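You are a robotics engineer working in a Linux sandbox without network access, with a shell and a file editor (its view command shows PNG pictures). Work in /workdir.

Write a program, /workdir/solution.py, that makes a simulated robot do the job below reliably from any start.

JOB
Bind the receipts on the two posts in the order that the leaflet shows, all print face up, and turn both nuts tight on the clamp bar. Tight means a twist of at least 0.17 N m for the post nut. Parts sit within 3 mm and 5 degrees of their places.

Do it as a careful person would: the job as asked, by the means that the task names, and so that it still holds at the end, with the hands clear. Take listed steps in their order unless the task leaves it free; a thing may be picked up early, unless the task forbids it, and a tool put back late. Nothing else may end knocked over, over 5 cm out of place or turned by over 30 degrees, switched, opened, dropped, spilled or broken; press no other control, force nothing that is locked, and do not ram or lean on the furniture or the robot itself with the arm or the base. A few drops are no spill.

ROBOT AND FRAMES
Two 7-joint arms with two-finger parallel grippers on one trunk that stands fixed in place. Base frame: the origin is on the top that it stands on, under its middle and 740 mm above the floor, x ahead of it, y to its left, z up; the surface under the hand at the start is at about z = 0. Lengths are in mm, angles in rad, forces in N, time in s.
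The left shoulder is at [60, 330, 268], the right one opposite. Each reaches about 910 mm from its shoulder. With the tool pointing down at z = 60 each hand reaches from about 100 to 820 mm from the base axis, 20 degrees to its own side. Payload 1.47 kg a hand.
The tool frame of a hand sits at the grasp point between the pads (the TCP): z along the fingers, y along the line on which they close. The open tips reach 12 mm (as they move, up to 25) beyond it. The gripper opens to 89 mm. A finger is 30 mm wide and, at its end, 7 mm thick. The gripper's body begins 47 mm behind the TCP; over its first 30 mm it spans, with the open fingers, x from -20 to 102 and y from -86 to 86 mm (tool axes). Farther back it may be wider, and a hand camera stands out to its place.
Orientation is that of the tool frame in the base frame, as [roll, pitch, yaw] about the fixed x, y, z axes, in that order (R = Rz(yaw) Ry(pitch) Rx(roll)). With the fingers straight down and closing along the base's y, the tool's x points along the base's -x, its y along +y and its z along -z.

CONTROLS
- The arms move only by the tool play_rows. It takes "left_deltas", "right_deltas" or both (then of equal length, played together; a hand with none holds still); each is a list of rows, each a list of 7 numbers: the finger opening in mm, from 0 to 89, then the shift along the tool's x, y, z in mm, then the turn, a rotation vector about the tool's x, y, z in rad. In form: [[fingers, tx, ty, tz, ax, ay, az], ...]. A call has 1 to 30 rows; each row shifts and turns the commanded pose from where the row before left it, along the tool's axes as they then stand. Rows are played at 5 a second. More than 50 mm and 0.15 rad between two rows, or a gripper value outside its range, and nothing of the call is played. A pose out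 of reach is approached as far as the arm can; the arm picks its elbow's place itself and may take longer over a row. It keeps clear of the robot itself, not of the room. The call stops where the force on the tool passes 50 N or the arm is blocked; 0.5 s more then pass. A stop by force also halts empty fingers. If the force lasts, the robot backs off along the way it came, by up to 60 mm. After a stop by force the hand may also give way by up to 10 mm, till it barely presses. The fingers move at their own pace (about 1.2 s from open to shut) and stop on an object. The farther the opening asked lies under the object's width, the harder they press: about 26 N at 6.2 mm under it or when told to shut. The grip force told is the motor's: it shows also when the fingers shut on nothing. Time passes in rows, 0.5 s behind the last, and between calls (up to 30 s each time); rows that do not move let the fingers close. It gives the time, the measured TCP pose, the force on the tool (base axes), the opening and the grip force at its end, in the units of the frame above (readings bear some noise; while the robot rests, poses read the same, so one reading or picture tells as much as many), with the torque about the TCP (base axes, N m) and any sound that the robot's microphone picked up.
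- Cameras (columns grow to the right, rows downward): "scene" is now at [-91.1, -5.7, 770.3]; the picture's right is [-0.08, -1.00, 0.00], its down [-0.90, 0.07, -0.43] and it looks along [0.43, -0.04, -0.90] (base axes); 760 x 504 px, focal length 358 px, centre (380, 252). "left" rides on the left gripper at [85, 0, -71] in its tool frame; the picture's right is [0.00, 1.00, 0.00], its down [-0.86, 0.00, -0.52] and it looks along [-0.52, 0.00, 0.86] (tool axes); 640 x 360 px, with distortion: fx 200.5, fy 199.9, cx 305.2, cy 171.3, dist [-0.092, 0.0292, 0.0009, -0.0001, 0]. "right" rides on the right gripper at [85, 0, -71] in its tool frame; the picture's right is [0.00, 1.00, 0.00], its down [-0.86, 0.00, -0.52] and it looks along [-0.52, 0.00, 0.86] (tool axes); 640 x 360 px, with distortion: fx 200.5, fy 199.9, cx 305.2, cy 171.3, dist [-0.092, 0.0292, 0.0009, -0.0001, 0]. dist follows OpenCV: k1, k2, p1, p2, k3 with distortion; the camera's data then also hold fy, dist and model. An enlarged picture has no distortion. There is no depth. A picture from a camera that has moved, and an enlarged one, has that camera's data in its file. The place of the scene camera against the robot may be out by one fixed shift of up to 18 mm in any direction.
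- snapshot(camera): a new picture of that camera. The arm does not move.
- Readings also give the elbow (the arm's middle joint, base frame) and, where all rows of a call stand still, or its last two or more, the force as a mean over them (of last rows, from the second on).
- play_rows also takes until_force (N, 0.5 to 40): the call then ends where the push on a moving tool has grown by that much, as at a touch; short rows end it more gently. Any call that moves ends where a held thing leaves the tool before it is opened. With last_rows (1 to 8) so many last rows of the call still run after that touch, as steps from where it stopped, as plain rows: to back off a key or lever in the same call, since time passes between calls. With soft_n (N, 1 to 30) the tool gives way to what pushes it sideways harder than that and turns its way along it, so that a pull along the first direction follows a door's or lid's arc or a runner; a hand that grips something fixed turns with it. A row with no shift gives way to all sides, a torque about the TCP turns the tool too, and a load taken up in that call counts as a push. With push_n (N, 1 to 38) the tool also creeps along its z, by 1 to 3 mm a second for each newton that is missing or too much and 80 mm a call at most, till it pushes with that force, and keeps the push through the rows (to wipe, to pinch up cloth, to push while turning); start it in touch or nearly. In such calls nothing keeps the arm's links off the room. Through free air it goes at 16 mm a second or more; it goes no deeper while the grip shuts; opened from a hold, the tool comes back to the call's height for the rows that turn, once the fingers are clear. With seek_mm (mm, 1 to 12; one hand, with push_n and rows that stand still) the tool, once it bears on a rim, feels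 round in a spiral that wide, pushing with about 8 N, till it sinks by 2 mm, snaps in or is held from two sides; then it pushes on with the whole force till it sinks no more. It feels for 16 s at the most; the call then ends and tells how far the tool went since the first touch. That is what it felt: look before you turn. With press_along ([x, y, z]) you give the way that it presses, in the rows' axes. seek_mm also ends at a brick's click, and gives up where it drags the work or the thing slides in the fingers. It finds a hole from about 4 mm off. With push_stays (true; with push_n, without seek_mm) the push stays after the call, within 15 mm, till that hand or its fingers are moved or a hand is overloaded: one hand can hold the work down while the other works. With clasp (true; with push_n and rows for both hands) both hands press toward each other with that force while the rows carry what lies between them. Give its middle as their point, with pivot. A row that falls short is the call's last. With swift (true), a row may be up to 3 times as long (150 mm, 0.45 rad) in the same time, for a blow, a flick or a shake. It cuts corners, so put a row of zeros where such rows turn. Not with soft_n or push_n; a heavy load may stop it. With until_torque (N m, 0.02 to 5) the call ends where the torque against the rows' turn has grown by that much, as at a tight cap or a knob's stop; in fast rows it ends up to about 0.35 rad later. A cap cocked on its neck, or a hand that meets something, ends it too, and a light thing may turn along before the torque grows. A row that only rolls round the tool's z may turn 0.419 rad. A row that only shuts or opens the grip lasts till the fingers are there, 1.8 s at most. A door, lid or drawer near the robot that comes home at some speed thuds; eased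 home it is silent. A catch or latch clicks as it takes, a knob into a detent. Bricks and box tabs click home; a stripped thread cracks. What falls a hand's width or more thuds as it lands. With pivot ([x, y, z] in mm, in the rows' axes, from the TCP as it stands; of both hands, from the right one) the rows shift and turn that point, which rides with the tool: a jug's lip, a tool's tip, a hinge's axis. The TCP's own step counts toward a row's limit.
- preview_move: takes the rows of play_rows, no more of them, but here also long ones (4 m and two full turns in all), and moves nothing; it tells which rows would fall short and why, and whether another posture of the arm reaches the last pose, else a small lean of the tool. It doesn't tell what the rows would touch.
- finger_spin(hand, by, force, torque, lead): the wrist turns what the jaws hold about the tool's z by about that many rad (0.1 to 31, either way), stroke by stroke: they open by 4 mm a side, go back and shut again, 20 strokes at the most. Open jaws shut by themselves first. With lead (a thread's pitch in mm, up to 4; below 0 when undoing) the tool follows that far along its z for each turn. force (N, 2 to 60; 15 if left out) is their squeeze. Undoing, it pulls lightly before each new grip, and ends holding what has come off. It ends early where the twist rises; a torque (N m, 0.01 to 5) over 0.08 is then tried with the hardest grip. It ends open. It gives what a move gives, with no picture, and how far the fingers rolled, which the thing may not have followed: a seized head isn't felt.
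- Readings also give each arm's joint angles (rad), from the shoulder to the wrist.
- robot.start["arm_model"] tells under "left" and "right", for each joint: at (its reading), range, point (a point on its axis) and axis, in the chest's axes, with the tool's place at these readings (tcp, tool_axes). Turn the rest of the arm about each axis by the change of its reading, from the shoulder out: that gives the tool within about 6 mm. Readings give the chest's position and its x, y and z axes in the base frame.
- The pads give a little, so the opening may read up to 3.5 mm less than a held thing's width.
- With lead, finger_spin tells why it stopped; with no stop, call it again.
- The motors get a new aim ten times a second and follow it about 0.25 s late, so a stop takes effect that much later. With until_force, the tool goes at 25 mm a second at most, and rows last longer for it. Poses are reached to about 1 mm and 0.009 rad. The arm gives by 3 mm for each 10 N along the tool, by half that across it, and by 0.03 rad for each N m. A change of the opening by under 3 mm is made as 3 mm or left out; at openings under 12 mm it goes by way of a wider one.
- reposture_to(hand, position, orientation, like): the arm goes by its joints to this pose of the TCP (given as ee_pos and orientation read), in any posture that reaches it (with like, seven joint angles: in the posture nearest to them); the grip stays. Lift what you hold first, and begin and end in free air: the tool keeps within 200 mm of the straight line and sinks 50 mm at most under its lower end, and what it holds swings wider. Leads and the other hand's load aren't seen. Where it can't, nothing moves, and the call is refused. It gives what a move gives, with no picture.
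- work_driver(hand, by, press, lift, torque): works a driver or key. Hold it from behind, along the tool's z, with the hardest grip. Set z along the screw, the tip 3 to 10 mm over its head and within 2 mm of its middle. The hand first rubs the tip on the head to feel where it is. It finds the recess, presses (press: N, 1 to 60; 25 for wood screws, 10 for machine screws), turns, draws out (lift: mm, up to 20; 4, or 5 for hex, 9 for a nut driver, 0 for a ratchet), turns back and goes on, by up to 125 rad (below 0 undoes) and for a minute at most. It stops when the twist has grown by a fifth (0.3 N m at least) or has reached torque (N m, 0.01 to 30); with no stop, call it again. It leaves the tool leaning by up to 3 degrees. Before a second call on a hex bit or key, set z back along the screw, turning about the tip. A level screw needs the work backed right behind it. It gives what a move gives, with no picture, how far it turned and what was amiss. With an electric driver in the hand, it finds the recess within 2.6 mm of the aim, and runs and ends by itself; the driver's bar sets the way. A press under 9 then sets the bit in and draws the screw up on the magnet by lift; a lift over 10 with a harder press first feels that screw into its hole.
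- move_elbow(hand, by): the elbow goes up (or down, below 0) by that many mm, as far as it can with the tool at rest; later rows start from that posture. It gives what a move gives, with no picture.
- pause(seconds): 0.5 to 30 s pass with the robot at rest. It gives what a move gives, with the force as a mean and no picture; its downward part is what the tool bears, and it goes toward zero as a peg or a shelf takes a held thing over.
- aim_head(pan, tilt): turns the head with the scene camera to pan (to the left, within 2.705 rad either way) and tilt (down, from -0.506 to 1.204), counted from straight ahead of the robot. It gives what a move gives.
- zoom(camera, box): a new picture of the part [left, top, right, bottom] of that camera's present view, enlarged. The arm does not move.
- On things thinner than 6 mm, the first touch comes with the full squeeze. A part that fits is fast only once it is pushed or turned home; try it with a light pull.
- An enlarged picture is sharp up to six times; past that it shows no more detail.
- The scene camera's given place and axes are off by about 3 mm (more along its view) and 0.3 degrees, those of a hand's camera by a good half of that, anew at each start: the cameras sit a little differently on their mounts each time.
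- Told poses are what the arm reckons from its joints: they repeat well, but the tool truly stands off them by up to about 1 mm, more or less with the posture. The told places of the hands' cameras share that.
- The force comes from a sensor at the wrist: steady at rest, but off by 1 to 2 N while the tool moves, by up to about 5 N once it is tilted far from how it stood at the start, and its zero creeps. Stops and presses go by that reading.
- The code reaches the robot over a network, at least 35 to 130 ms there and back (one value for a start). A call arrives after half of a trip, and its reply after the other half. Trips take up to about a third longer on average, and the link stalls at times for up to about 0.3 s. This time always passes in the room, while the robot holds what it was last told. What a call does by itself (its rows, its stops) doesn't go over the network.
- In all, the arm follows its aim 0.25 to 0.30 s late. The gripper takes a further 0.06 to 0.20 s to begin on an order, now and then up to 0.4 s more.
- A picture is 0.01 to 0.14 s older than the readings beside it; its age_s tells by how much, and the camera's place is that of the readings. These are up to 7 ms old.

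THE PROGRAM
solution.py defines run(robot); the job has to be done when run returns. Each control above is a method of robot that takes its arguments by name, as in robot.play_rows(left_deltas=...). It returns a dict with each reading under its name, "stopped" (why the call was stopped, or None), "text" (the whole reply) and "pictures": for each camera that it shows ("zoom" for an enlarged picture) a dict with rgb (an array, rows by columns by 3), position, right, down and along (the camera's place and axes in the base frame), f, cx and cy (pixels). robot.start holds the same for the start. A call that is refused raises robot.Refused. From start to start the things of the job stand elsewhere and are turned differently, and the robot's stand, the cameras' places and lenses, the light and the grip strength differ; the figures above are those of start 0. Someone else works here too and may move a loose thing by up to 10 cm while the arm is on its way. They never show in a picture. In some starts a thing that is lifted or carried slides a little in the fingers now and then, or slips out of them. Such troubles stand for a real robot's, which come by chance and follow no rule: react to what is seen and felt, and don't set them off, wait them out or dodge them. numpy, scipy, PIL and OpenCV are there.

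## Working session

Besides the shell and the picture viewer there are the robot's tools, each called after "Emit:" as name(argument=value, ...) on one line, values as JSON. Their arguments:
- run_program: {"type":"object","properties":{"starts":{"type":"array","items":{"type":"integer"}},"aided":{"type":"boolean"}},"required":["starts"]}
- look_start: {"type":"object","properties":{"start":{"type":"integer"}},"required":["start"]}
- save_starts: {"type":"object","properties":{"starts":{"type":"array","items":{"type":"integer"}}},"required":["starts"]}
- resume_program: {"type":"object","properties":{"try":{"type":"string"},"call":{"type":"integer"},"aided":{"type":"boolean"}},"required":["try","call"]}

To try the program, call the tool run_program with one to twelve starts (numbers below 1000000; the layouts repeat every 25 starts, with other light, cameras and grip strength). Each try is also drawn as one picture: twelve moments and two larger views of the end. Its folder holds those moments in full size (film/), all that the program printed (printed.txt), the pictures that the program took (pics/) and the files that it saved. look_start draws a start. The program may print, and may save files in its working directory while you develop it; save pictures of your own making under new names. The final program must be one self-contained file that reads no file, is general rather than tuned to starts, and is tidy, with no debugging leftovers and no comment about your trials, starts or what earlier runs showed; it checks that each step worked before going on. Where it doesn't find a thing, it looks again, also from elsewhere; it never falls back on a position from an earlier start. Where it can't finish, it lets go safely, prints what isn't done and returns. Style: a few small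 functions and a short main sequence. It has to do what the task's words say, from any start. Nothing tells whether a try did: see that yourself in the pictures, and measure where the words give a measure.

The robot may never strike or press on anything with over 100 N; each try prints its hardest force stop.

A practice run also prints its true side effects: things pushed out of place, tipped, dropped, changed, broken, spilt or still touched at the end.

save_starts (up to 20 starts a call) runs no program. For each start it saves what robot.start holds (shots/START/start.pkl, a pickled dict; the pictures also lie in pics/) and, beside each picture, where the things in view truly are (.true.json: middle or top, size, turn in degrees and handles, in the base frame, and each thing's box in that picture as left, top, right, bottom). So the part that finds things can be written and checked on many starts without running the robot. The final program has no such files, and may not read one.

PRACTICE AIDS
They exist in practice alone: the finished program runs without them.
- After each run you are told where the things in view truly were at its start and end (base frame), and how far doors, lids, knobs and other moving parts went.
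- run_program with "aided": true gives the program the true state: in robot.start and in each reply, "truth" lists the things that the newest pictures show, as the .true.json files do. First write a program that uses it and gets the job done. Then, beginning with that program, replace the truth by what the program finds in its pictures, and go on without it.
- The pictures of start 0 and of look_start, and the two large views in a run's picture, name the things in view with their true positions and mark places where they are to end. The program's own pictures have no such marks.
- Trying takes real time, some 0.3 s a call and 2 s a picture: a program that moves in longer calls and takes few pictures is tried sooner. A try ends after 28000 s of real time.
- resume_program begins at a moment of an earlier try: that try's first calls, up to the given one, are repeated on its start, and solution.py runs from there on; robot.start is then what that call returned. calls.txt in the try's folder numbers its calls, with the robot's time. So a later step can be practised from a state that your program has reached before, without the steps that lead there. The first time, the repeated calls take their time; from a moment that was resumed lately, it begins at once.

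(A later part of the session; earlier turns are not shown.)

```bash
cd /workdir && cat dev/x14.py; cat dev/s.py; cat runs/044_start0/notes.txt | cut -c1-220 | head -220
```

```text
def truth(job, name):
    job.park()
    print("RES", name, [(t["centre"], t["yaw"], t["tilt"]) for t in job.head.robot.snapshot(camera="scene")["truth"] if name in t["name"]])


def run(robot):
    global printed
    job = Job(robot)
    for arm in job.arms:
        calibrate(arm)
    find_binder(job)
    true_printed = printed
    for part, name in ((COVER, "binder cover"), (LEAFLET_ORDER[1], "divider"), (LEAFLET_ORDER[0], "wad")):
        try:
            job.setbacks, job.tried = 0, []
            place = at_height(set_aside(job, part), part.size[2])
            printed = lambda *a: not true_printed(*a)
            job.setbacks = 1
            set_aside(job, lies(part)[1], place)
        except Setback as trouble:
            print("RES failed", trouble); recover(job)
        printed = true_printed
        truth(job, name)
        insist(job, set_aside, part)
        truth(job, name)
        place = next(sightings(job, [part], part.size[2]))[1]
        place = examine(visit(job, place), part, place)
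        drag(job, part, place)
        truth(job, name)
"""s.py RUNGLOB : compact summary of runs"""
import sys,re,glob
for d in sorted(glob.glob('/workdir/runs/'+sys.argv[1]),key=lambda s:(s.split('/')[-1][:3],int(s.split('start')[-1]))):
    out=[];cur=''
    for l in open(d+'/notes.txt'):
        l=l.rstrip();m=re.match(r' *(\d+) #(\d+) (.*)',l);t,c,b=(m[1],m[2],m[3].strip()) if m else ('','',l)
        if b.startswith('take '):
            n=b[5:].split(' [')[0];w=float(b.split()[-1]);s=float(b.split('short ')[1].split()[0])
            W={'nut':25,'cover':57,'clamp bar':18}.get(n,55)
            out.append('|%s'%n.split()[0][:3]+('' if abs(w-W)<2.5 else '(MISS#%s s%.1f w%.0f)'%(c,s,w)))
        elif b.startswith('choose '):
            v=[float(x) for x in re.findall(r'-?[\d.]+',b)]
            if v[2]: out.append('<lean%.2f%s>'%(v[2],b[7]))
        elif re.match('(lower|pushed|sought): left',b):
            v=float(b.split()[-1])
            if v>1.9 or b[0]!='l': out.append('%s%.0f'%(b[0].upper(),v))
        elif b.startswith('turn '): cur=(float(b.split('turned ')[1].split()[0]),float(b.split('twist ')[1].split()[0]))
        elif b.startswith('!') and ('out of reach' in b or 'blocked' in b or 'passed 50' in b.split("['")[0] or 'limit' in b.split("['")[0]): out.append('[!#%s %s]'%(c,'reach' if 'reach' in b else 'STOP'))
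        elif not m and not b.startswith('bound'): out.append('\n   '+b[:150]+('  (after #%s)'%last if b.startswith('Setback') else '')+'\n  ')
        if cur and not b.startswith(('turn','!')): out.append('T%.1f/%.2f'%cur);cur=''
        if m: last=c
    print(d.split('/')[-1],' '.join(out).replace('\n   \n','\n').replace('\n   \n','\n').rstrip())
   1 #3 calibrate right 0.99 [ 84.2    2.42 -70.03] 0
   1 #4 calibrate left 0.98 [ 82.14   0.72 -67.19] 1
  15 #9 survey binder back 2
  15 #10 examine binder back flat 0.70 [317.8 -75.6 -3.0 y90.7 t0.2] [] 3
  15 #11 spots [207.0 64.0 3.0 y45.0 t0.0] [240.0 127.0 3.0 y90.0 t0.0] [135.0 67.0 3.0 y157.5 t0.0] [375.0 -389.0 3.0 y0.0 t0.0] [279.0 46.0 3.0 y0.0 t0.0]
  15 #12 survey cover 5
  15 #13 examine cover flat 0.77 [462.0 -23.6 0.0 y-106.7 t7.3] [] 6
  15 #15 choose right [3.14 0.   0.25] 2.73
  22 #17 examine cover flat 0.79 [448.2 -14.2 11.6 y-106.7 t7.1] [] 7
  31 #21 take cover [446.6 -22.0 32.4 y72.8 t21.2] short -2.19 [-0.12 -0.56 -0.43] width 56.80
  45 #33   ! right [210.6 67.6 24.8 y-135.0 t14.3] w 56.80 F [0.0, 0.1, 0.7] stopped in row 3 (right hand): the force on the tool changed by as much as was asked; the  []
  57 #39 spots [252.0 187.0 3.0 y135.0 t0.0] [375.0 -389.0 3.0 y0.0 t0.0] [321.0 166.0 3.0 y0.0 t0.0] [198.0 -143.0 3.0 y22.5 t0.0]
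  57 #41 choose left [  3.14 -45.     1.  ] 1.25
  62 #43 examine cover face down 0.93 [206.9 63.2 2.8 y44.8 t0.2] [] 9
  69 #45   ! left [249.3 106.8 23.1 y-135.3 t57.2] w 66.80 F [-0.1, 0.1, 0.6] stopped in row 4 (left hand): the force on the tool changed by as much as was asked; the c []
  72 #47 take cover [251.7 107.7 24.3 y-135.2 t57.1] short -0.43 [-0.14 -0.18 -0.01] width 56.80
  85 #59   ! left [208.7 230.0 121.3 y-45.0 t57.2] w 56.80 F [0.2, -0.3, -1.0] stopped in row 2 (left hand): the force on the tool changed by as much as was asked; the c []
RES binder cover [([194.0, 241.0, 9.0], -67.0, 165)]
  92 #65 spots [207.0 61.0 3.0 y45.0 t0.0] [138.0 73.0 3.0 y0.0 t0.0] [375.0 -389.0 3.0 y0.0 t0.0] [279.0 46.0 3.0 y0.0 t0.0] [339.0 163.0 3.0 y0.0 t0.0]
  92 #66 survey cover 11
  92 #67 examine cover face down 0.63 [208.4 233.2 -4.4 y112.6 t15.3] [] 12
  98 #70 examine cover face down 0.76 [194.2 239.9 10.9 y112.8 t14.7] [] 13
 103 #73 spots [204.0 58.0 3.0 y45.0 t0.0] [135.0 73.0 3.0 y0.0 t0.0] [375.0 -389.0 3.0 y0.0 t0.0] [279.0 46.0 3.0 y0.0 t0.0] [336.0 163.0 3.0 y0.0 t0.0]
 103 #75 choose left [  0. -45.   1.] 1.17
 107 #77 examine cover face down 0.68 [194.1 240.6 10.7 y112.8 t14.7] [] 15
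 113 #79   ! left [222.6 185.8 32.7 y91.8 t57.4] w 66.80 F [-0.3, -0.4, 0.7] stopped in row 4 (left hand): the force on the tool changed by as much as was asked; the c []
 116 #81 take cover [223.4 184.8 32.7 y91.8 t57.3] short 1.14 [-0.26  0.2  -0.57] width 50.00
 119 #85 choose left [  0. -30.   1.] 2.40
 121 #87 examine cover face down 0.50 None ['0.51 [199.1 297.4 0.2 y105.9 t5.6]'] 16
 126 #90 survey cover 17
 126 #91 examine cover flat 0.50 None ['0.44 [210.2 285.4 -3.1 y106.6 t0.0]'] 18
 126 #92 examine cover flat 0.50 None ['0.39 [204.3 281.3 12.1 y106.4 t4.5]'] 19
 126 #93 examine cover flat 0.50 None ['0.31 [296.8 -64.6 14.4 y87.9 t8.5]'] 20
 126 #94 examine cover flat 0.50 None ['0.27 [302.1 -65.1 12.8 y90.7 t0.0]'] 21
 133 #96 survey cover 22
 133 #97 examine cover flat 0.50 None ['0.18 [313.8 -86.3 18.8 y83.7 t0.0]'] 23
 133 #98 examine cover flat 0.50 None ['0.26 [326.9 -70.3 7.6 y-90.2 t6.0]'] 24
 133 #99 examine cover flat 0.50 None ['0.36 [320.8 -89.5 25.8 y90.8 t0.0]'] 25
 133 #100 examine cover flat 0.50 None ['0.16 [322.5 -60.7 11.3 y101.5 t8.3]'] 26
 140 #102 survey cover 27
 140 #103 examine cover flat 0.50 None ['0.19 [331.9 -78.0 21.5 y-89.3 t0.0]'] 28
 140 #104 examine cover flat 0.50 None ['0.58 [199.2 300.8 2.2 y106.1 t1.0]'] 29
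 140 #105 examine cover face down 0.73 [199.9 298.9 2.3 y105.8 t0.1] [] 30
 147 #108 resync [-0.6 -0.1 2.3 y0.1 t0.4]
 147 #109 examine cover face down 0.94 [197.7 296.3 2.4 y105.9 t0.1] [] 31
 155 #113 spots [207.0 64.0 3.0 y45.0 t0.0] [243.0 127.0 3.0 y67.5 t0.0] [135.0 67.0 3.0 y157.5 t0.0] [375.0 -389.0 3.0 y0.0 t0.0] [279.0 46.0 3.0 y0.0 t0.0]
 155 #115 choose left [  0. -45.   1.] 0.75
 160 #117 examine cover face down 0.97 [199.9 294.9 3.1 y105.7 t0.2] [] 33
 166 #119   ! left [216.3 236.7 23.0 y105.8 t57.3] w 66.80 F [-0.3, -0.1, 0.8] stopped in row 4 (left hand): the force on the tool changed by as much as was asked; the c []
 169 #121 take cover [217.0 234.1 24.6 y105.8 t57.1] short -0.88 [-0.01  0.43  0.29] width 56.80
 183 #133   ! left [162.1 19.6 109.1 y45.2 t57.4] w 56.80 F [0.0, 0.0, -0.4] stopped in row 3 (left hand): the force on the tool changed by as much as was asked; the c []
Setback: the cover had to be put right first
 192 #139 survey binder back 34
 192 #140 examine binder back flat 0.68 [317.8 -75.6 -3.0 y90.7 t0.2] [] 35
 192 #141 spots [237.0 136.0 3.0 y90.0 t0.0] [267.0 64.0 3.0 y157.5 t0.0] [375.0 -389.0 3.0 y0.0 t0.0] [330.0 166.0 3.0 y0.0 t0.0] [255.0 205.0 3.0 y112.5 t0.0]
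 192 #142 survey cover 37
 192 #143 examine cover flat 0.72 [154.4 -3.0 -10.5 y41.7 t0.0] [] 38
 206 #145 resync [0.4 1.2 1.2 y0.3 t0.1]
 206 #146 examine cover flat 0.92 [140.6 5.7 3.0 y41.8 t0.1] [] 39
 206 #148 choose right [0.   0.   0.25] 0.93
 209 #150 examine cover flat 0.98 [140.1 5.0 3.0 y41.7 t0.1] [] 40
 215 #152   ! right [135.6 3.6 24.6 y42.3 t14.2] w 58.40 F [-4.1, -1.2, 9.4] stopped in row 4 (right hand): the force on the tool changed by as much as was asked; the  []
 218 #154 take cover [136.1 1.5 24.7 y41.8 t14.3] short 1.87 [-0.26  1.38 -0.32] width 56.80
 225 #164 resync [-2.6 1.0 1.6 y-0.0 t0.3]
RES binder cover [([238.0, 137.0, 2.0], 90.0, 0)]
 237 #172 survey cover 41
 237 #173 examine cover flat 0.90 [252.0 129.2 -10.6 y90.0 t0.1] [] 42
 243 #175 resync [-1.3 -0.9 -0.9 y0.0 t0.3]
 243 #176 examine cover flat 0.90 [237.7 135.9 3.2 y89.9 t0.0] [] 43
 249 #179 spots [177.0 37.0 3.0 y135.0 t0.0] [375.0 -389.0 3.0 y0.0 t0.0] [360.0 148.0 3.0 y135.0 t0.0]
 249 #181 choose left [ 5.24 14.    0.25] 1.33
 257 #184   ! left [227.4 75.1 30.5 y-60.0 t14.3] w 0.00 F [-0.9, -0.2, 2.2] stopped in row 2 (left hand): the force on the tool changed by as much as was asked; the c []
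 257 #184 drag cover [237.7 135.9 3.2 y89.9 t0.0] [-52.31 -85.22] short -0.71
 260 #185 dragged [174.2 -11.1 30.5 y-60.0 t14.3]
RES binder cover [([186.0, 51.0, 2.0], 90.0, 0)]
 268 #190 spots [246.0 187.0 1.5 y112.5 t0.0] [375.0 -389.0 1.5 y0.0 t0.0] [339.0 163.0 1.5 y0.0 t0.0] [264.0 82.0 1.5 y90.0 t0.0] [408.0 -119.0 1.5 y112.5 t0.0]
 268 #191 survey red divider 46
 268 #192 examine red divider flat 0.84 [323.6 -261.0 -1.1 y-88.5 t0.2] [] 47
 268 #194 choose right [3.14 0.   0.  ] 0.85
 274 #196 examine red divider flat 1.00 [309.1 -251.1 13.6 y-88.5 t0.1] [] 48
 282 #200 take red divider [309.1 -251.1 29.6 y91.5 t0.1] short -2.57 [-0.56  0.17 -0.98] width 54.80
 292 #210 resync [0.1 -1.8 -0.5 y0.1 t0.2]
 296 #212   ! right [245.1 186.3 22.1 y-67.5 t0.2] w 54.80 F [-0.4, -0.5, 0.5] stopped in row 3 (right hand): the force on the tool changed by as much as was asked; the  []
 305 #217 spots [363.0 -386.0 1.5 y0.0 t0.0] [405.0 -119.0 1.5 y112.5 t0.0]
 305 #219 choose left [  0.   -45.     0.85] 2.26
 310 #220 resync [-1.3 0.3 2.0 y-0.2 t0.4]
 310 #221 examine red divider face down 0.96 [246.4 184.2 2.0 y112.1 t0.1] [] 50
 316 #223   ! left [268.3 129.3 24.6 y112.0 t48.6] w 64.80 F [-0.6, -0.5, 0.8] stopped in row 4 (left hand): the force on the tool changed by as much as was asked; the c []
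 319 #225 take red divider [269.6 127.2 26.4 y112.1 t48.6] short -0.93 [0.48 0.55 0.53] width 54.80
 337 #236   ! left [460.6 -96.6 119.2 y-157.6 t65.8] w 54.80 F [-0.1, 0.2, 0.6] stopped in row 2 (left hand): the force on the tool changed by as much as was asked; the c []
RES divider [([460.0, -94.0, 13.0], 14.0, 180), ([479.0, -254.0, 13.0], -88.0, 0), ([224.0, -261.0, 13.0], -88.0, 0), ([394.0, -256.0, 13.0], -88.0, 0)]
 351 #242 spots [246.0 184.0 1.5 y112.5 t0.0] [363.0 -386.0 1.5 y0.0 t0.0] [321.0 166.0 1.5 y0.0 t0.0] [264.0 88.0 1.5 y90.0 t0.0] [201.0 -146.0 1.5 y22.5 t0.0]
 351 #243 survey red divider 52
 351 #244 examine red divider face down 0.78 [469.1 -105.3 -2.0 y-166.6 t0.0] [] 53
 357 #247 examine red divider face down 0.78 [452.2 -95.8 12.8 y-166.6 t0.0] [] 54
 362 #250 spots [249.0 184.0 1.5 y112.5 t0.0] [366.0 -386.0 1.5 y0.0 t0.0] [336.0 160.0 1.5 y0.0 t0.0] [267.0 85.0 1.5 y90.0 t0.0]
Setback: no hand reaches the red divider
 362 #255 survey binder back 56
 362 #256 examine binder back flat 0.70 [317.8 -75.6 -3.0 y90.7 t0.2] [] 57
 362 #257 spots [249.0 184.0 1.5 y112.5 t0.0] [324.0 166.0 1.5 y0.0 t0.0] [366.0 -386.0 1.5 y0.0 t0.0] [264.0 82.0 1.5 y90.0 t0.0]
 362 #258 survey red divider 59
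 362 #259 examine red divider face down 0.75 [469.2 -105.3 -2.2 y-166.5 t0.0] [] 60
 370 #262 examine red divider face down 0.88 [452.4 -96.1 12.6 y-166.6 t0.1] [] 61
 376 #265 spots [246.0 184.0 1.5 y112.5 t0.0] [321.0 166.0 1.5 y0.0 t0.0] [366.0 -386.0 1.5 y0.0 t0.0] [267.0 82.0 1.5 y90.0 t0.0]
 376 #270 spots [249.0 184.0 1.5 y112.5 t0.0] [366.0 -386.0 1.5 y0.0 t0.0] [336.0 163.0 1.5 y0.0 t0.0] [267.0 82.0 1.5 y90.0 t0.0]
 376 #272 choose right [ 0.52 14.    0.25] 1.62
 384 #275   ! right [409.5 -89.0 32.0 y30.0 t14.3] w 0.00 F [-0.2, 0.0, 0.9] stopped in row 3 (right hand): the force on the tool changed by as much as was asked; the  []
 384 #275 drag red divider [452.4 -96.1 12.6 y-166.6 t0.1] [-72.1   69.29] short -9.01
 388 #276 dragged [338.3 -19.0 27.1 y30.0 t14.5]
Setback: the red divider had to be put right first
 396 #281 survey binder back 64
 396 #282 examine binder back flat 0.75 [309.7 -73.6 -3.1 y96.6 t0.2] [] 65
 396 #283 spots [246.0 184.0 1.5 y112.5 t0.0] [363.0 -386.0 1.5 y0.0 t0.0] [339.0 163.0 1.5 y0.0 t0.0] [264.0 82.0 1.5 y90.0 t0.0]
 396 #284 survey red divider 67
 396 #285 examine red divider face down 0.72 [468.1 -101.6 -1.9 y-172.0 t0.0] [] 68
 410 #288 examine red divider face down 0.75 [451.3 -92.3 12.4 y-172.1 t0.0] [] 69
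 416 #291 spots [246.0 184.0 1.5 y112.5 t0.0] [315.0 163.0 1.5 y0.0 t0.0] [366.0 -386.0 1.5 y0.0 t0.0] [267.0 85.0 1.5 y90.0 t0.0]
 416 #293 choose right [  3.14 -45.     0.85] 22.26
 420 #295 examine red divider face down 0.96 [451.9 -91.0 12.9 y-171.8 t0.1] [] 71
 425 #297   ! right [367.4 -103.6 58.4 y8.4 t48.6] w 64.80 F [-0.6, -0.1, -0.1] stopped in row 2 (right hand): the force on the tool changed by as much as was asked; the  []
 425 #297 take red divider [391.0 -99.7 37.3 y8.1 t48.6] short 33.95 [ -0.02   0.47 -31.9 ] width 64.80
 428 #301 choose right [  3.14 -30.     0.85] 22.90
 430 #303 examine red divider face down 0.97 [452.0 -91.5 12.8 y-171.8 t0.2] [] 72
 435 #305   ! right [374.0 -102.0 66.2 y7.9 t48.5] w 64.80 F [-0.5, -0.1, -0.1] stopped in row 2 (right hand): the force on the tool changed by as much as was asked; the  []
 435 #305 take red divider [406.0 -98.2 37.3 y8.1 t48.6] short 45.36 [  0.37  -0.75 -43.31] width 64.80
 438 #309 choose right [  3.14 -45.     0.85] 23.77
 439 #311 examine red divider face down 0.96 [451.5 -91.4 12.7 y-171.8 t0.2] [] 73
 445 #313   ! right [367.3 -104.1 57.8 y7.9 t48.5] w 64.80 F [-1.4, -1.6, 3.4] stopped in row 2 (right hand): the force on the tool changed by as much as was asked; the  []
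 445 #313 take red divider [390.7 -100.1 37.2 y8.1 t48.5] short 33.47 [ -0.28   0.58 -31.42] width 64.80
 448 #317 choose right [  3.14 -30.     0.85] 24.40
 449 #319 examine red divider face down 0.96 [451.7 -91.4 13.0 y-171.8 t0.2] [] 74
 454 #321   ! right [374.1 -102.2 66.0 y8.4 t48.5] w 64.80 F [-0.2, -0.3, 0.0] stopped in row 2 (right hand): the force on the tool changed by as much as was asked; the  []
 454 #321 take red divider [405.7 -98.0 37.4 y8.1 t48.5] short 44.84 [  0.32  -0.35 -42.79] width 64.80
 462 #326 spots [249.0 184.0 1.5 y112.5 t0.0] [363.0 -386.0 1.5 y0.0 t0.0] [324.0 166.0 1.5 y0.0 t0.0] [267.0 82.0 1.5 y90.0 t0.0]
 462 #328 choose right [ 0.52 14.    0.25] 1.64
 471 #331   ! right [407.1 -80.5 31.6 y29.9 t14.1] w 0.00 F [-0.6, 0.1, 0.9] stopped in row 3 (right hand): the force on the tool passed its limit at 50 N (the reading []
 471 #331 drag red divider [451.3 -92.3 12.4 y-172.1 t0.0] [-72.65  68.72] short -8.81
 474 #332 dragged [335.0 -12.5 27.2 y29.8 t14.2]
Setback: the red divider had to be put right first
 483 #337 survey binder back 76
 483 #338 examine binder back flat 0.71 [307.8 -73.5 -3.3 y98.2 t0.2] [] 77
 483 #339 spots [249.0 184.0 1.5 y112.5 t0.0] [363.0 -386.0 1.5 y0.0 t0.0] [324.0 166.0 1.5 y0.0 t0.0] [264.0 103.0 1.5 y90.0 t0.0]
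 483 #340 survey red divider 79
 483 #341 examine red divider face down 0.75 [467.7 -99.8 -1.6 y-174.0 t0.0] [] 80
 490 #344 examine red divider face down 0.78 [451.5 -90.6 12.4 y-174.0 t0.1] [] 81
 495 #347 spots [246.0 184.0 1.5 y112.5 t0.0] [363.0 -386.0 1.5 y0.0 t0.0] [339.0 163.0 1.5 y0.0 t0.0] [264.0 103.0 1.5 y90.0 t0.0]
 495 #349 choose right [  3.14 -45.     0.85] 25.27
 500 #351 examine red divider face down 0.97 [451.7 -89.8 13.0 y-173.8 t0.1] [] 83
 505 #353   ! right [366.6 -99.2 58.6 y6.1 t48.5] w 64.80 F [-1.0, -0.9, 1.5] stopped in row 2 (right hand): the force on the tool changed by as much as was asked; the  []
 505 #353 take red divider [390.6 -96.4 37.4 y6.1 t48.6] short 34.20 [ -0.03   0.14 -32.15] width 64.80
 508 #357 choose right [  3.14 -30.     0.85] 25.91
 510 #359 examine red divider face down 0.96 [451.6 -89.4 13.0 y-173.8 t0.1] [] 84
 515 #361   ! right [373.1 -98.5 66.3 y6.1 t48.5] w 64.80 F [-0.3, -0.5, -0.3] stopped in row 2 (right hand): the force on the tool changed by as much as was asked; the  []
 515 #361 take red divider [405.4 -94.4 37.4 y6.1 t48.6] short 45.57 [  0.16   0.55 -43.52] width 64.80
 518 #365 choose right [  3.14 -45.     0.85] 26.78
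 520 #367 examine red divider face down 0.96 [451.8 -89.8 13.0 y-173.8 t0.1] [] 85
 526 #369   ! right [366.5 -97.9 58.8 y6.2 t48.5] w 64.80 F [-0.3, -0.4, -0.3] stopped in row 2 (right hand): the force on the tool changed by as much as was asked; the  []
 526 #369 take red divider [390.7 -96.5 37.4 y6.1 t48.6] short 34.37 [ -0.01  -1.21 -32.32] width 64.80
 528 #373 choose right [  3.14 -30.     0.85] 27.41
 530 #374 resync [0.1 1.1 1.0 y0.1 t0.2]
 530 #375 examine red divider face down 0.96 [451.9 -89.6 13.0 y-173.8 t0.2] [] 86
 535 #377   ! right [372.9 -97.7 65.9 y6.1 t48.5] w 64.80 F [-0.4, -0.5, -0.3] stopped in row 2 (right hand): the force on the tool changed by as much as was asked; the  []
 535 #377 take red divider [405.7 -94.6 37.4 y6.1 t48.5] short 45.58 [ -0.42  -0.52 -43.53] width 64.80
 543 #382 spots [249.0 184.0 1.5 y112.5 t0.0] [363.0 -386.0 1.5 y0.0 t0.0] [336.0 163.0 1.5 y0.0 t0.0] [267.0 82.0 1.5 y90.0 t0.0]
 543 #384 choose right [ 0.52 14.    0.25] 1.64
 551 #387   ! right [407.4 -77.8 31.4 y29.8 t14.2] w 0.00 F [-0.3, -0.3, -0.1] stopped in row 3 (right hand): the force on the tool changed by as much as was asked; the  []
 551 #387 drag red divider [451.5 -90.6 12.4 y-174.0 t0.1] [-73.04  68.31] short -8.88
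 555 #388 dragged [334.4 -9.4 27.4 y29.9 t14.2]
Setback: the red divider had to be put right first
 563 #393 survey binder back 88
 563 #394 examine binder back flat 0.77 [307.7 -73.6 -3.4 y98.3 t0.2] [] 89
 563 #395 spots [246.0 184.0 1.5 y112.5 t0.0] [363.0 -386.0 1.5 y0.0 t0.0] [339.0 163.0 1.5 y0.0 t0.0] [264.0 82.0 1.5 y90.0 t0.0]
 563 #396 survey red divider 91
 563 #397 examine red divider face down 0.72 [469.8 -98.4 -1.2 y-178.1 t0.0] [] 92
 576 #400 examine red divider face down 0.88 [454.5 -88.2 13.4 y-178.0 t1.2] [] 93
 581 #403 spots [249.0 184.0 1.5 y112.5 t0.0] [366.0 -389.0 1.5 y0.0 t0.0] [342.0 160.0 1.5 y0.0 t0.0] [267.0 82.0 1.5 y90.0 t0.0]
 581 #405 choose right [  3.14 -45.     0.85] 28.30
 586 #407 examine red divider face down 0.96 [454.0 -88.1 12.9 y-177.9 t1.2] [] 95
 595 #411 take red divider [392.5 -89.8 37.1 y3.4 t48.8] short -4.17 [-0.93  0.42 -0.39] width 54.80
 608 #423   ! right [225.2 241.3 118.1 y-67.7 t65.9] w 54.80 F [-0.2, 0.0, -0.3] stopped in row 2 (right hand): the force on the tool changed by as much as was asked; the  []
Setback: the red divider had to be put right first
 619 #429 survey binder back 96
 619 #430 examine binder back flat 0.70 [307.7 -73.6 -3.4 y98.3 t0.2] [] 97
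 619 #431 spots [402.0 -101.0 1.5 y90.0 t0.0] [363.0 -389.0 1.5 y0.0 t0.0] [264.0 82.0 1.5 y90.0 t0.0] [345.0 169.0 1.5 y22.5 t0.0]
 619 #432 survey red divider 99
 619 #433 examine red divider flat 0.91 [234.6 233.2 -12.2 y109.3 t0.1] [] 100
 625 #435 resync [-0.4 -1.5 1.2 y-0.2 t0.4]
 625 #436 examine red divider flat 0.97 [220.7 240.2 2.1 y109.2 t0.0] [] 101
 625 #438 choose left [0.   0.   0.25] 0.77
 631 #440 examine red divider flat 0.75 [220.7 240.4 2.2 y109.2 t0.0] [] 102
 638 #442   ! left [223.1 235.6 23.5 y109.4 t14.2] w 64.80 F [0.4, -0.3, 1.0] stopped in row 4 (left hand): the force on the tool changed by as much as was asked; the c []
 642 #444 take red divider [222.5 235.3 25.7 y109.2 t14.3] short -0.12 [-0.2   0.36  0.06] width 54.50
 653 #456   ! left [402.6 -106.8 25.6 y90.0 t14.1] w 54.50 F [-0.2, -0.3, 0.6] stopped in row 3 (left hand): the force on the tool changed by as much as was asked; the c []
RES divider [([403.0, -94.0, 1.0], 90.0, 0), ([479.0, -254.0, 13.0], -88.0, 0), ([224.0, -261.0, 13.0], -88.0, 0), ([394.0, -256.0, 13.0], -88.0, 0)]
 663 #462 survey red divider 103
 663 #463 examine red divider flat 1.00 [416.0 -109.9 -10.0 y89.9 t0.1] [] 104
 668 #465 resync [-0.2 -0.0 1.8 y-0.0 t0.2]
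 668 #466 examine red divider flat 0.97 [402.9 -100.8 1.6 y89.8 t0.0] [] 105
 674 #470 spots [246.0 184.0 1.5 y112.5 t0.0] [321.0 166.0 1.5 y0.0 t0.0] [366.0 -386.0 1.5 y0.0 t0.0] [267.0 85.0 1.5 y90.0 t0.0]
 674 #472 choose right [ 0.52 14.    0.25] 1.68
 682 #475   ! right [396.4 -44.8 28.8 y29.9 t14.3] w 0.00 F [-0.5, -0.1, 0.3] stopped in row 2 (right hand): the force on the tool changed by as much as was asked; the  []
 682 #475 drag red divider [402.9 -100.8 1.6 y89.8 t0.0] [-59.04  80.71] short -0.69
 685 #476 dragged [337.7 34.9 28.5 y29.9 t14.3]
RES divider [([350.0, -19.0, 1.0], 90.0, 0), ([479.0, -254.0, 13.0], -88.0, 0), ([224.0, -261.0, 13.0], -88.0, 0), ([394.0, -256.0, 13.0], -88.0, 0)]
 692 #481 spots [249.0 175.0 12.0 y112.5 t0.0] [363.0 -386.0 12.0 y0.0 t0.0] [318.0 163.0 12.0 y0.0 t0.0] [264.0 82.0 12.0 y90.0 t0.0]
 692 #482 survey white wad 108
 692 #483 examine white wad flat 0.99 [322.2 284.0 -4.7 y-81.9 t0.1] [] 109
 692 #485 choose left [0 0 0] 0.82
 698 #487 examine white wad flat 1.00 [306.5 290.1 12.1 y-82.1 t0.1] [] 110
 706 #491 take white wad [306.5 290.1 24.1 y-82.1 t0.1] short -0.67 [-0.17 -0.34 -0.18] width 54.80
 721 #503   ! left [249.5 174.3 24.2 y112.3 t0.3] w 54.80 F [-0.1, -0.1, -0.2] stopped in row 3 (left hand): the force on the tool changed by as much as was asked; the c []
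 730 #508 spots [348.0 268.0 12.0 y90.0 t0.0] [405.0 310.0 12.0 y0.0 t0.0] [345.0 196.0 12.0 y112.5 t0.0] [363.0 -386.0 12.0 y0.0 t0.0]
 730 #510 choose left [  0.   -45.     0.85] 2.29
 734 #512 examine white wad face down 0.95 [249.8 174.6 12.2 y112.2 t0.0] [] 112
 744 #516 take white wad [273.0 117.6 28.0 y112.2 t48.7] short -1.09 [ 0.72 -0.05 -0.14] width 54.80
 757 #528   ! left [347.1 206.6 107.4 y90.0 t66.5] w 54.80 F [-0.3, 0.4, 0.7] stopped in row 3 (left hand): the force on the tool changed by as much as was asked; the c []
RES wad [([347.0, 204.0, 6.0], -90.0, 180), ([133.0, 201.0, 6.0], -93.0, 0), ([443.0, 196.0, 6.0], -85.0, 0), ([142.0, -81.0, 6.0], -156.0, 0)]
 764 #534 spots [258.0 205.0 12.0 y90.0 t0.0] [345.0 313.0 12.0 y0.0 t0.0] [363.0 -386.0 12.0 y0.0 t0.0] [270.0 112.0 12.0 y90.0 t0.0] [285.0 271.0 12.0 y67.5 t0.0]
 764 #535 survey white wad 114
 764 #536 examine white wad face down 0.98 [362.7 196.1 -4.3 y90.1 t0.1] [] 115
```

```bash
cd /workdir && ls runs/044_start0 runs/044_start0/film | head -50; ls start0/pics; cat dev/v.py; cat dev/drop.py; cat dev/x12.py; cat dev/x0.py; cat build.py
```

```text
runs/044_start0:
calls.txt
film
film.png
log.pkl
notes.txt
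pics
printed.txt
solution.py

runs/044_start0/film:
00_0s.png
01_34s.png
02_75s.png
03_115s.png
04_169s.png
05_237s.png
06_321s.png
07_438s.png
08_605s.png
09_692s.png
10_808s.png
11_871s.png
000_left.json
000_left.png
000_right.json
000_right.png
000_scene.json
000_scene.png
"""v.py cols scale RUN idx... [RUN idx...]: redo and draw logged fits"""
from P import *
def redo(e):
    part=e.get('part');pic=e['picture'];B=e.get('blocks',());del TRIED[:]
    if e['tag']=='examine':
        if e.get('found') is not None: return part,[(1,e['found'])]
        detect(pic,part,e['place'],(e['extent'],)*2,B,*([True] if e.get('fallen') else []));S=sorted(TRIED,key=lambda t:-t[0])[:1]
    elif e['tag']=='survey': S=[(1,p) for p in patches(pic,part,e['place'],e['extent'],4)]
    elif e['tag']=='spots': S=[(1,p) for p in e['spots']]
    elif e['tag']=='state': return BACK,[]
    else: S=[(1,e['place'])]
    return part,S
if __name__=='__main__':
    ims=[];s=float(sys.argv[2]);jobs=[]
    for a in sys.argv[3:]:
        if '_' in a: jobs.append((a,[]))
        else: jobs[-1][1].append(int(a))
    for r,I in jobs:
        L=log(r,I)
        for i in I:
            e=L[i];part,S=redo(e);print(r,i,e['tag'],part.name,['%.2f %s'%(q,show(T)) for q,T in S],'f %.0f'%e['picture']['f'])
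            ims.append(draw(e['picture'],[(part,T,q) for q,T in S],s,e.get('blocks',()),text='%s %d %s'%(r[-5:],i,e['tag'])))
    mont(ims,'view/a.png',int(sys.argv[1]))
DROPS = dict(on=False, armed=None, count={}, rng=None, chance=0.5, parts=None)
DROP_BINDERS = [(351, -122), (307, -63), (304, -145), (290, -52), (323, -72), (295, 33)]
plain_play, plain_line_up, plain_measure, plain_sink, plain_room, plain_recover, plain_bind = Arm.play, line_up, measure_posts, Arm.sink, make_room, recover, bind


def make_room(job):
    DROPS["on"] = DROPS.get("all") or any(np.hypot(*(job.binder[:2, 3] - b)) < 24 for b in DROP_BINDERS) and abs(abs(yaw_of(job.binder)) - 1.57) < 0.25 and yaw_of(job.binder) < 0 or np.hypot(*(job.binder[:2, 3] - (295, 33))) < 22
    DROPS["rng"] = np.random.default_rng(int(job.head.lens["rgb"].sum()) % 100000)
    note("drops", DROPS["on"])
    plain_room(job)


def line_up(job, arm, part, seat, hold, attempt):
    rng = DROPS["rng"]
    DROPS["mode"] = None
    if DROPS["on"] and DROPS["count"].get(part.name, 0) < 2 and rng.random() < DROPS["chance"]:
        DROPS["mode"] = rng.choice(["transit", "over", "over", "tips"])
        DROPS["count"][part.name] = DROPS["count"].get(part.name, 0) + 1
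        if DROPS["mode"] == "transit":
            DROPS["armed"] = rng.random()
    return plain_line_up(job, arm, part, seat, hold, attempt)


def measure_posts(job, arm, blocks):
    seen = plain_measure(job, arm, blocks)
    if seen and DROPS.get("mode") == "over" and job.held:
        DROPS["armed"] = DROPS["rng"].uniform(0.3, 1)
    return seen


def sink(self, goal):
    if DROPS.get("mode") == "tips":
        self.move(raised(at_height(goal, self.aim[2, 3]), -DROPS["rng"].uniform(0, 10)))
        DROPS["armed"] = 0.5
    return plain_sink(self, goal)


def play(self, rows, **limits):
    if DROPS["armed"] is None:
        return plain_play(self, rows, **limits)
    at = int(DROPS["armed"] * len(rows))
    mode, DROPS["armed"], DROPS["mode"] = DROPS["mode"], None, None
    wide = self.width + 8
    rows = [list(r) for r in rows[:at + 3]] + self.rest(3)
    for r in rows[at:]:
        r[0] = wide
    plain_play(self, rows[:30])
    plain_play(self, self.rest())
    self.aim = self.tool
    print("DROP", mode, show(self.tool), "#%d" % CALLS[0])
    return False


def recover(job):
    plain_recover(job)
    if DROPS["on"] and job.binder is not None:
        keep("state", job.head.look(space_round(BACK, raised(job.binder, 30), 110)), binder=job.binder, count=len(job.stack))


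def bind(job, part, seat):
    if DROPS["on"] and part == NUT and DROPS["parts"] is None:
        raise Enough()
    plain_bind(job, part, seat)
    print("bound", part.name)


Arm.play, Arm.sink = play, sink


class Enough(Exception):
    pass


whole_run = run


def run(robot):
    try:
        whole_run(robot)
    except Enough:
        pass
def run(robot):
    job = Job(robot)
    rng = np.random.default_rng(3)
    arm = job.arms[1]
    calibrate(arm)
    job.arms[0].park()
    near, part, middle = dict(centre=[308, 115, 8], yaw=0, tilt=0), NUT, np.array([270, 130])
    for i in range(16):
        x, y, z = near["centre"]
        arm.opening = 45
        yaw = arm.bearing(level(x, y, 0))
        tool = level(x, y, z + 8, yaw) @ holding(NUT, level(0, 0, 16), 0, 0, 0)
        arm.travel(hover(tool))
        if not take(arm, NUT, tool):
            tool = tool @ pose(turn=(0, 0, 1.57 * np.sign(-arm.twist(tool) + 1e-3)))
            arm.travel(hover(tool))
            if not take(arm, NUT, tool):
                print("miss", arm.width)
        arm.lift()
        angle = rng.uniform(0, 6.28)
        way = 80 * np.array([np.cos(angle), np.sin(angle)])
        yaw = arm.bearing(level(*middle, 0))
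        arm.travel(level(*(middle - way), 150, yaw) @ DOWN)
        rows = rows_along(arm.aim, [level(*(middle + way), 150, yaw + 0.5) @ DOWN], arm.opening, 41, 0.14)
        rows = [[45] + r[1:] for i, r in enumerate(rows)]
        arm.opening = 45
        arm.play(rows + arm.rest(4)); arm.aim = arm.tool
        arm.opening = 89
        arm.travel(level(*middle, 220, yaw) @ DOWN)
        robot.pause(seconds=2)
        things = [t for t in robot.snapshot(camera="left")["truth"] if t["name"] == "post nut" and t["centre"][1] > -150]
        if not things:
            arm.park()
            things = [t for t in robot.snapshot(camera="scene")["truth"] if t["name"] == "post nut" and t["centre"][1] > -150]
        near = min(things, key=lambda t: np.linalg.norm(np.array(t["centre"][:2]) - middle))
        print("RES", near["centre"], near["tilt"], near["yaw"])
        at = level(*near["centre"][:2], near["centre"][2] + 8, arm.bearing(level(*near["centre"])))
        arm.travel(at_height(at, 150) @ DOWN)
        keep("state", arm.look(space_round(part, at, 20)), truth=near)
def restore(robot, binder, count, eyes, parked):
    job = Job.__new__(Job)
    robot.start = dict(robot.start, pictures={n: robot.snapshot(camera=n)["pictures"][n] for n in ("left", "right")})
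    job.robot = robot
    job.arms = [Arm(robot, "right"), Arm(robot, "left")]
    job.head, job.stack, job.binder = Head(robot), [], binder
    job.held, job.tried, job.setbacks, job.chance = None, [], 0, np.random.default_rng(0)
    for arm, eye, p in zip(job.arms, eyes, parked):
        arm.eye, arm.parked, arm.wood = np.array(eye), p, np.array([0.18, -0.31, 4.45]) if p else arm.wood
        arm.opening = 89 if arm.width > 85 else arm.width - 7
    for part in LEAFLET_ORDER[:count]:
        job.stack.append((part, job.seat(part)))
    for post in range(count - 10):
        job.stack.append((NUT, job.seat(NUT, post)))
    return job


def say(arm, reply):
    arm.read(reply)
    note(arm.tool, "w", arm.width, "G", reply[arm.name + "_grasp_force"], "F", reply[arm.name + "_ft_force"], "T", reply[arm.name + "_wrist_torque"], "wr", arm.wrist, "|", (reply["stopped"] or "")[:60], "|",
         [l[:70] for l in reply["text"].splitlines() if not l.startswith(("left_", "right_", "time", "chest", "head", "left joints", "right joints", "stopped"))])
    return reply


def rollx(arm, by, pace=0.4, still=2, **limits):
    count = int(abs(by) / pace) + 1
    rows = [[arm.opening, 0, 0, 0, 0, 0, by / count]] * count + arm.rest(still)
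    arm.aim = arm.aim @ pose(turn=(0, 0, by))
    reply = say(arm, arm.robot.play_rows(**{arm.name + "_deltas": rows}, **limits))
    if reply["stopped"] or "push_n" in limits:
        arm.aim = arm.tool
    return reply
import sys,re
"""build.py [final | extra.py]"""
arg=sys.argv[1:] 
text=''.join(open('/workdir/src/'+f).read() for f in('a_head.py','b_see.py','c_move.py','d_job.py'))
if arg==['final']:
    text=''.join(l for l in text.splitlines(True) if not l.rstrip().endswith('#D'))
else:
    text+=''.join('\n\n'+open(a).read() for a in arg)+open('/workdir/src/z_debug.py').read()
compile(text,'solution.py','exec')
open('/workdir/solution.py','w').write(text);print(len(text.splitlines()),'lines')
```

View /workdir/start0/pics/000_scene.png

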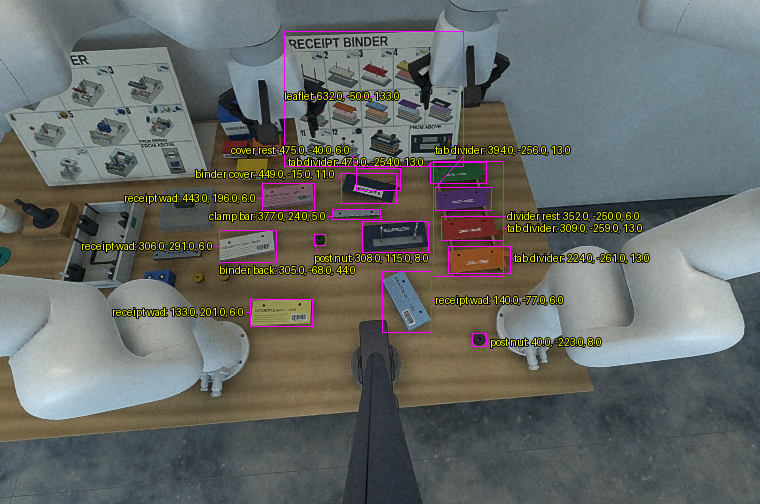

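```bash
cd /workdir && grep -n -E "^ *(329|330|331|332|274|275)[ :.]" runs/044_start0/calls.txt | cut -c1-400; head -5 runs/044_start0/calls.txt | cut -c1-300; cat runs/044_start0/printed.txt | tail -20 | cut -c1-300; grep "#331" runs/044_start0/notes.txt; tail -30 runs/044_start0/notes.txt | cut -c1-200
```

```text
274:274 381.5 s play_rows
275:275 384.4 s play_rows
329:329 466.5 s play_rows
330:330 467.8 s play_rows
331:331 470.7 s play_rows
332:332 474.5 s play_rows
1 1.2 s aim_head
2 1.2 s snapshot
3 1.3 s zoom
4 1.5 s zoom
5 7.1 s play_rows
RES binder cover [([194.0, 241.0, 9.0], -67.0, 165)]
Setback: the cover had to be put right first
RES binder cover [([238.0, 137.0, 2.0], 90.0, 0)]
RES binder cover [([186.0, 51.0, 2.0], 90.0, 0)]
RES divider [([460.0, -94.0, 13.0], 14.0, 180), ([479.0, -254.0, 13.0], -88.0, 0), ([224.0, -261.0, 13.0], -88.0, 0), ([394.0, -256.0, 13.0], -88.0, 0)]
Setback: no hand reaches the red divider
Setback: the red divider had to be put right first
Setback: the red divider had to be put right first
Setback: the red divider had to be put right first
Setback: the red divider had to be put right first
RES divider [([403.0, -94.0, 1.0], 90.0, 0), ([479.0, -254.0, 13.0], -88.0, 0), ([224.0, -261.0, 13.0], -88.0, 0), ([394.0, -256.0, 13.0], -88.0, 0)]
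RES divider [([350.0, -19.0, 1.0], 90.0, 0), ([479.0, -254.0, 13.0], -88.0, 0), ([224.0, -261.0, 13.0], -88.0, 0), ([394.0, -256.0, 13.0], -88.0, 0)]
RES wad [([347.0, 204.0, 6.0], -90.0, 180), ([133.0, 201.0, 6.0], -93.0, 0), ([443.0, 196.0, 6.0], -85.0, 0), ([142.0, -81.0, 6.0], -156.0, 0)]
Setback: the white wad had to be put right first
RES wad [([363.0, 214.0, 6.0], 90.0, 0), ([133.0, 201.0, 6.0], -93.0, 0), ([443.0, 196.0, 6.0], -85.0, 0), ([142.0, -81.0, 6.0], -156.0, 0)]
RES wad [([323.0, 253.0, 6.0], 90.0, 0), ([133.0, 201.0, 6.0], -93.0, 0), ([443.0, 196.0, 6.0], -85.0, 0), ([142.0, -81.0, 6.0], -156.0, 0)]
end: robot time 871, calls 620, cpu 89
 471 #331   ! right [407.1 -80.5 31.6 y29.9 t14.1] w 0.00 F [-0.6, 0.1, 0.9] stopped in row 3 (right hand): the force on the tool passed its limit at 50 N (the reading []
 471 #331 drag red divider [451.3 -92.3 12.4 y-172.1 t0.0] [-72.65  68.72] short -8.81
 764 #536 examine white wad face down 0.98 [362.7 196.1 -4.3 y90.1 t0.1] [] 115
 770 #539 examine white wad face down 1.00 [347.1 202.4 12.2 y90.1 t0.0] [] 116
 775 #542 spots [258.0 205.0 12.0 y90.0 t0.0] [345.0 313.0 12.0 y0.0 t0.0] [363.0 -386.0 12.0 y0.0 t0.0] [270.0 112.0 12.0 y90.0 t0.0] [285.0 271.0 12.0 y67.5 t0.0]
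 775 #544 choose left [  3.14 -45.     0.85] 2.10
 779 #546 examine white wad face down 0.88 [346.8 203.9 11.8 y90.0 t0.0] [] 118
 788 #550 take white wad [346.8 265.4 27.6 y-89.9 t48.7] short -0.24 [ 0.02  0.6  -0.76] width 55.20
 801 #562   ! left [257.1 263.6 123.6 y-90.1 t65.8] w 54.80 F [0.1, -0.1, -0.9] stopped in row 2 (left hand): the force on the tool changed by as much as was asked; the c []
Setback: the white wad had to be put right first
 809 #568 survey binder back 119
 809 #569 examine binder back flat 0.75 [307.6 -73.6 -3.3 y98.3 t0.2] [] 120
 809 #570 spots [363.0 214.0 12.0 y90.0 t0.0] [300.0 154.0 12.0 y22.5 t0.0] [408.0 307.0 12.0 y0.0 t0.0] [363.0 -386.0 12.0 y0.0 t0.0] [270.0 85.0 12.0 y90.0 t0.0]
 809 #571 survey white wad 122
 809 #572 examine white wad flat 0.93 [280.9 276.9 -5.6 y79.1 t0.1] [] 123
 816 #575 examine white wad flat 0.82 [265.1 283.0 12.4 y79.0 t0.1] [] 124
 816 #577 choose left [3.14 0.   0.  ] 1.27
 819 #579 examine white wad flat 1.00 [265.0 282.9 12.6 y79.0 t0.1] [] 125
 829 #583 take white wad [265.0 282.9 24.6 y-101.0 t0.1] short -1.24 [-0.73 -0.25 -0.01] width 54.80
 839 #595   ! left [363.7 213.2 24.5 y-90.0 t0.1] w 54.80 F [-0.3, 0.1, 0.4] stopped in row 3 (left hand): the force on the tool changed by as much as was asked; the c []
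RES wad [([363.0, 214.0, 6.0], 90.0, 0), ([133.0, 201.0, 6.0], -93.0, 0), ([443.0, 196.0, 6.0], -85.0, 0), ([142.0, -81.0, 6.0], -156.0, 0)]
 847 #601 survey white wad 126
 847 #602 examine white wad flat 0.99 [378.8 206.3 -3.7 y90.0 t0.1] [] 127
 851 #605 examine white wad flat 1.00 [363.8 213.0 11.8 y89.9 t0.0] [] 128
 856 #608 spots [261.0 205.0 12.0 y90.0 t0.0] [294.0 280.0 12.0 y67.5 t0.0] [363.0 -386.0 12.0 y0.0 t0.0] [267.0 88.0 12.0 y90.0 t0.0] [381.0 319.0 12.0 y0.0 t0.0]
 856 #612 choose left [ 5.76 14.    0.25] 1.36
 863 #615   ! left [357.8 259.9 39.6 y-30.1 t14.3] w 0.00 F [-0.3, 0.1, 1.2] stopped in row 2 (left hand): the force on the tool changed by as much as was asked; the c []
 863 #615 drag white wad [363.8 213.0 11.8 y89.9 t0.0] [-69.76  67.05] short -0.14
 865 #616   ! left [317.8 299.2 39.8 y-30.0 t14.4] w 0.00 F [0.8, -1.0, 3.2]  ["left hand out of reach, approached as far as the arm can: row 9 (row 9: the arm would meet the robot's body; short by 6.
 865 #616 dragged [317.8 299.2 39.8 y-30.0 t14.4]
RES wad [([323.0, 253.0, 6.0], 90.0, 0), ([133.0, 201.0, 6.0], -93.0, 0), ([443.0, 196.0, 6.0], -85.0, 0), ([142.0, -81.0, 6.0], -156.0, 0)]
end: robot time 871, calls 620, cpu 89
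```

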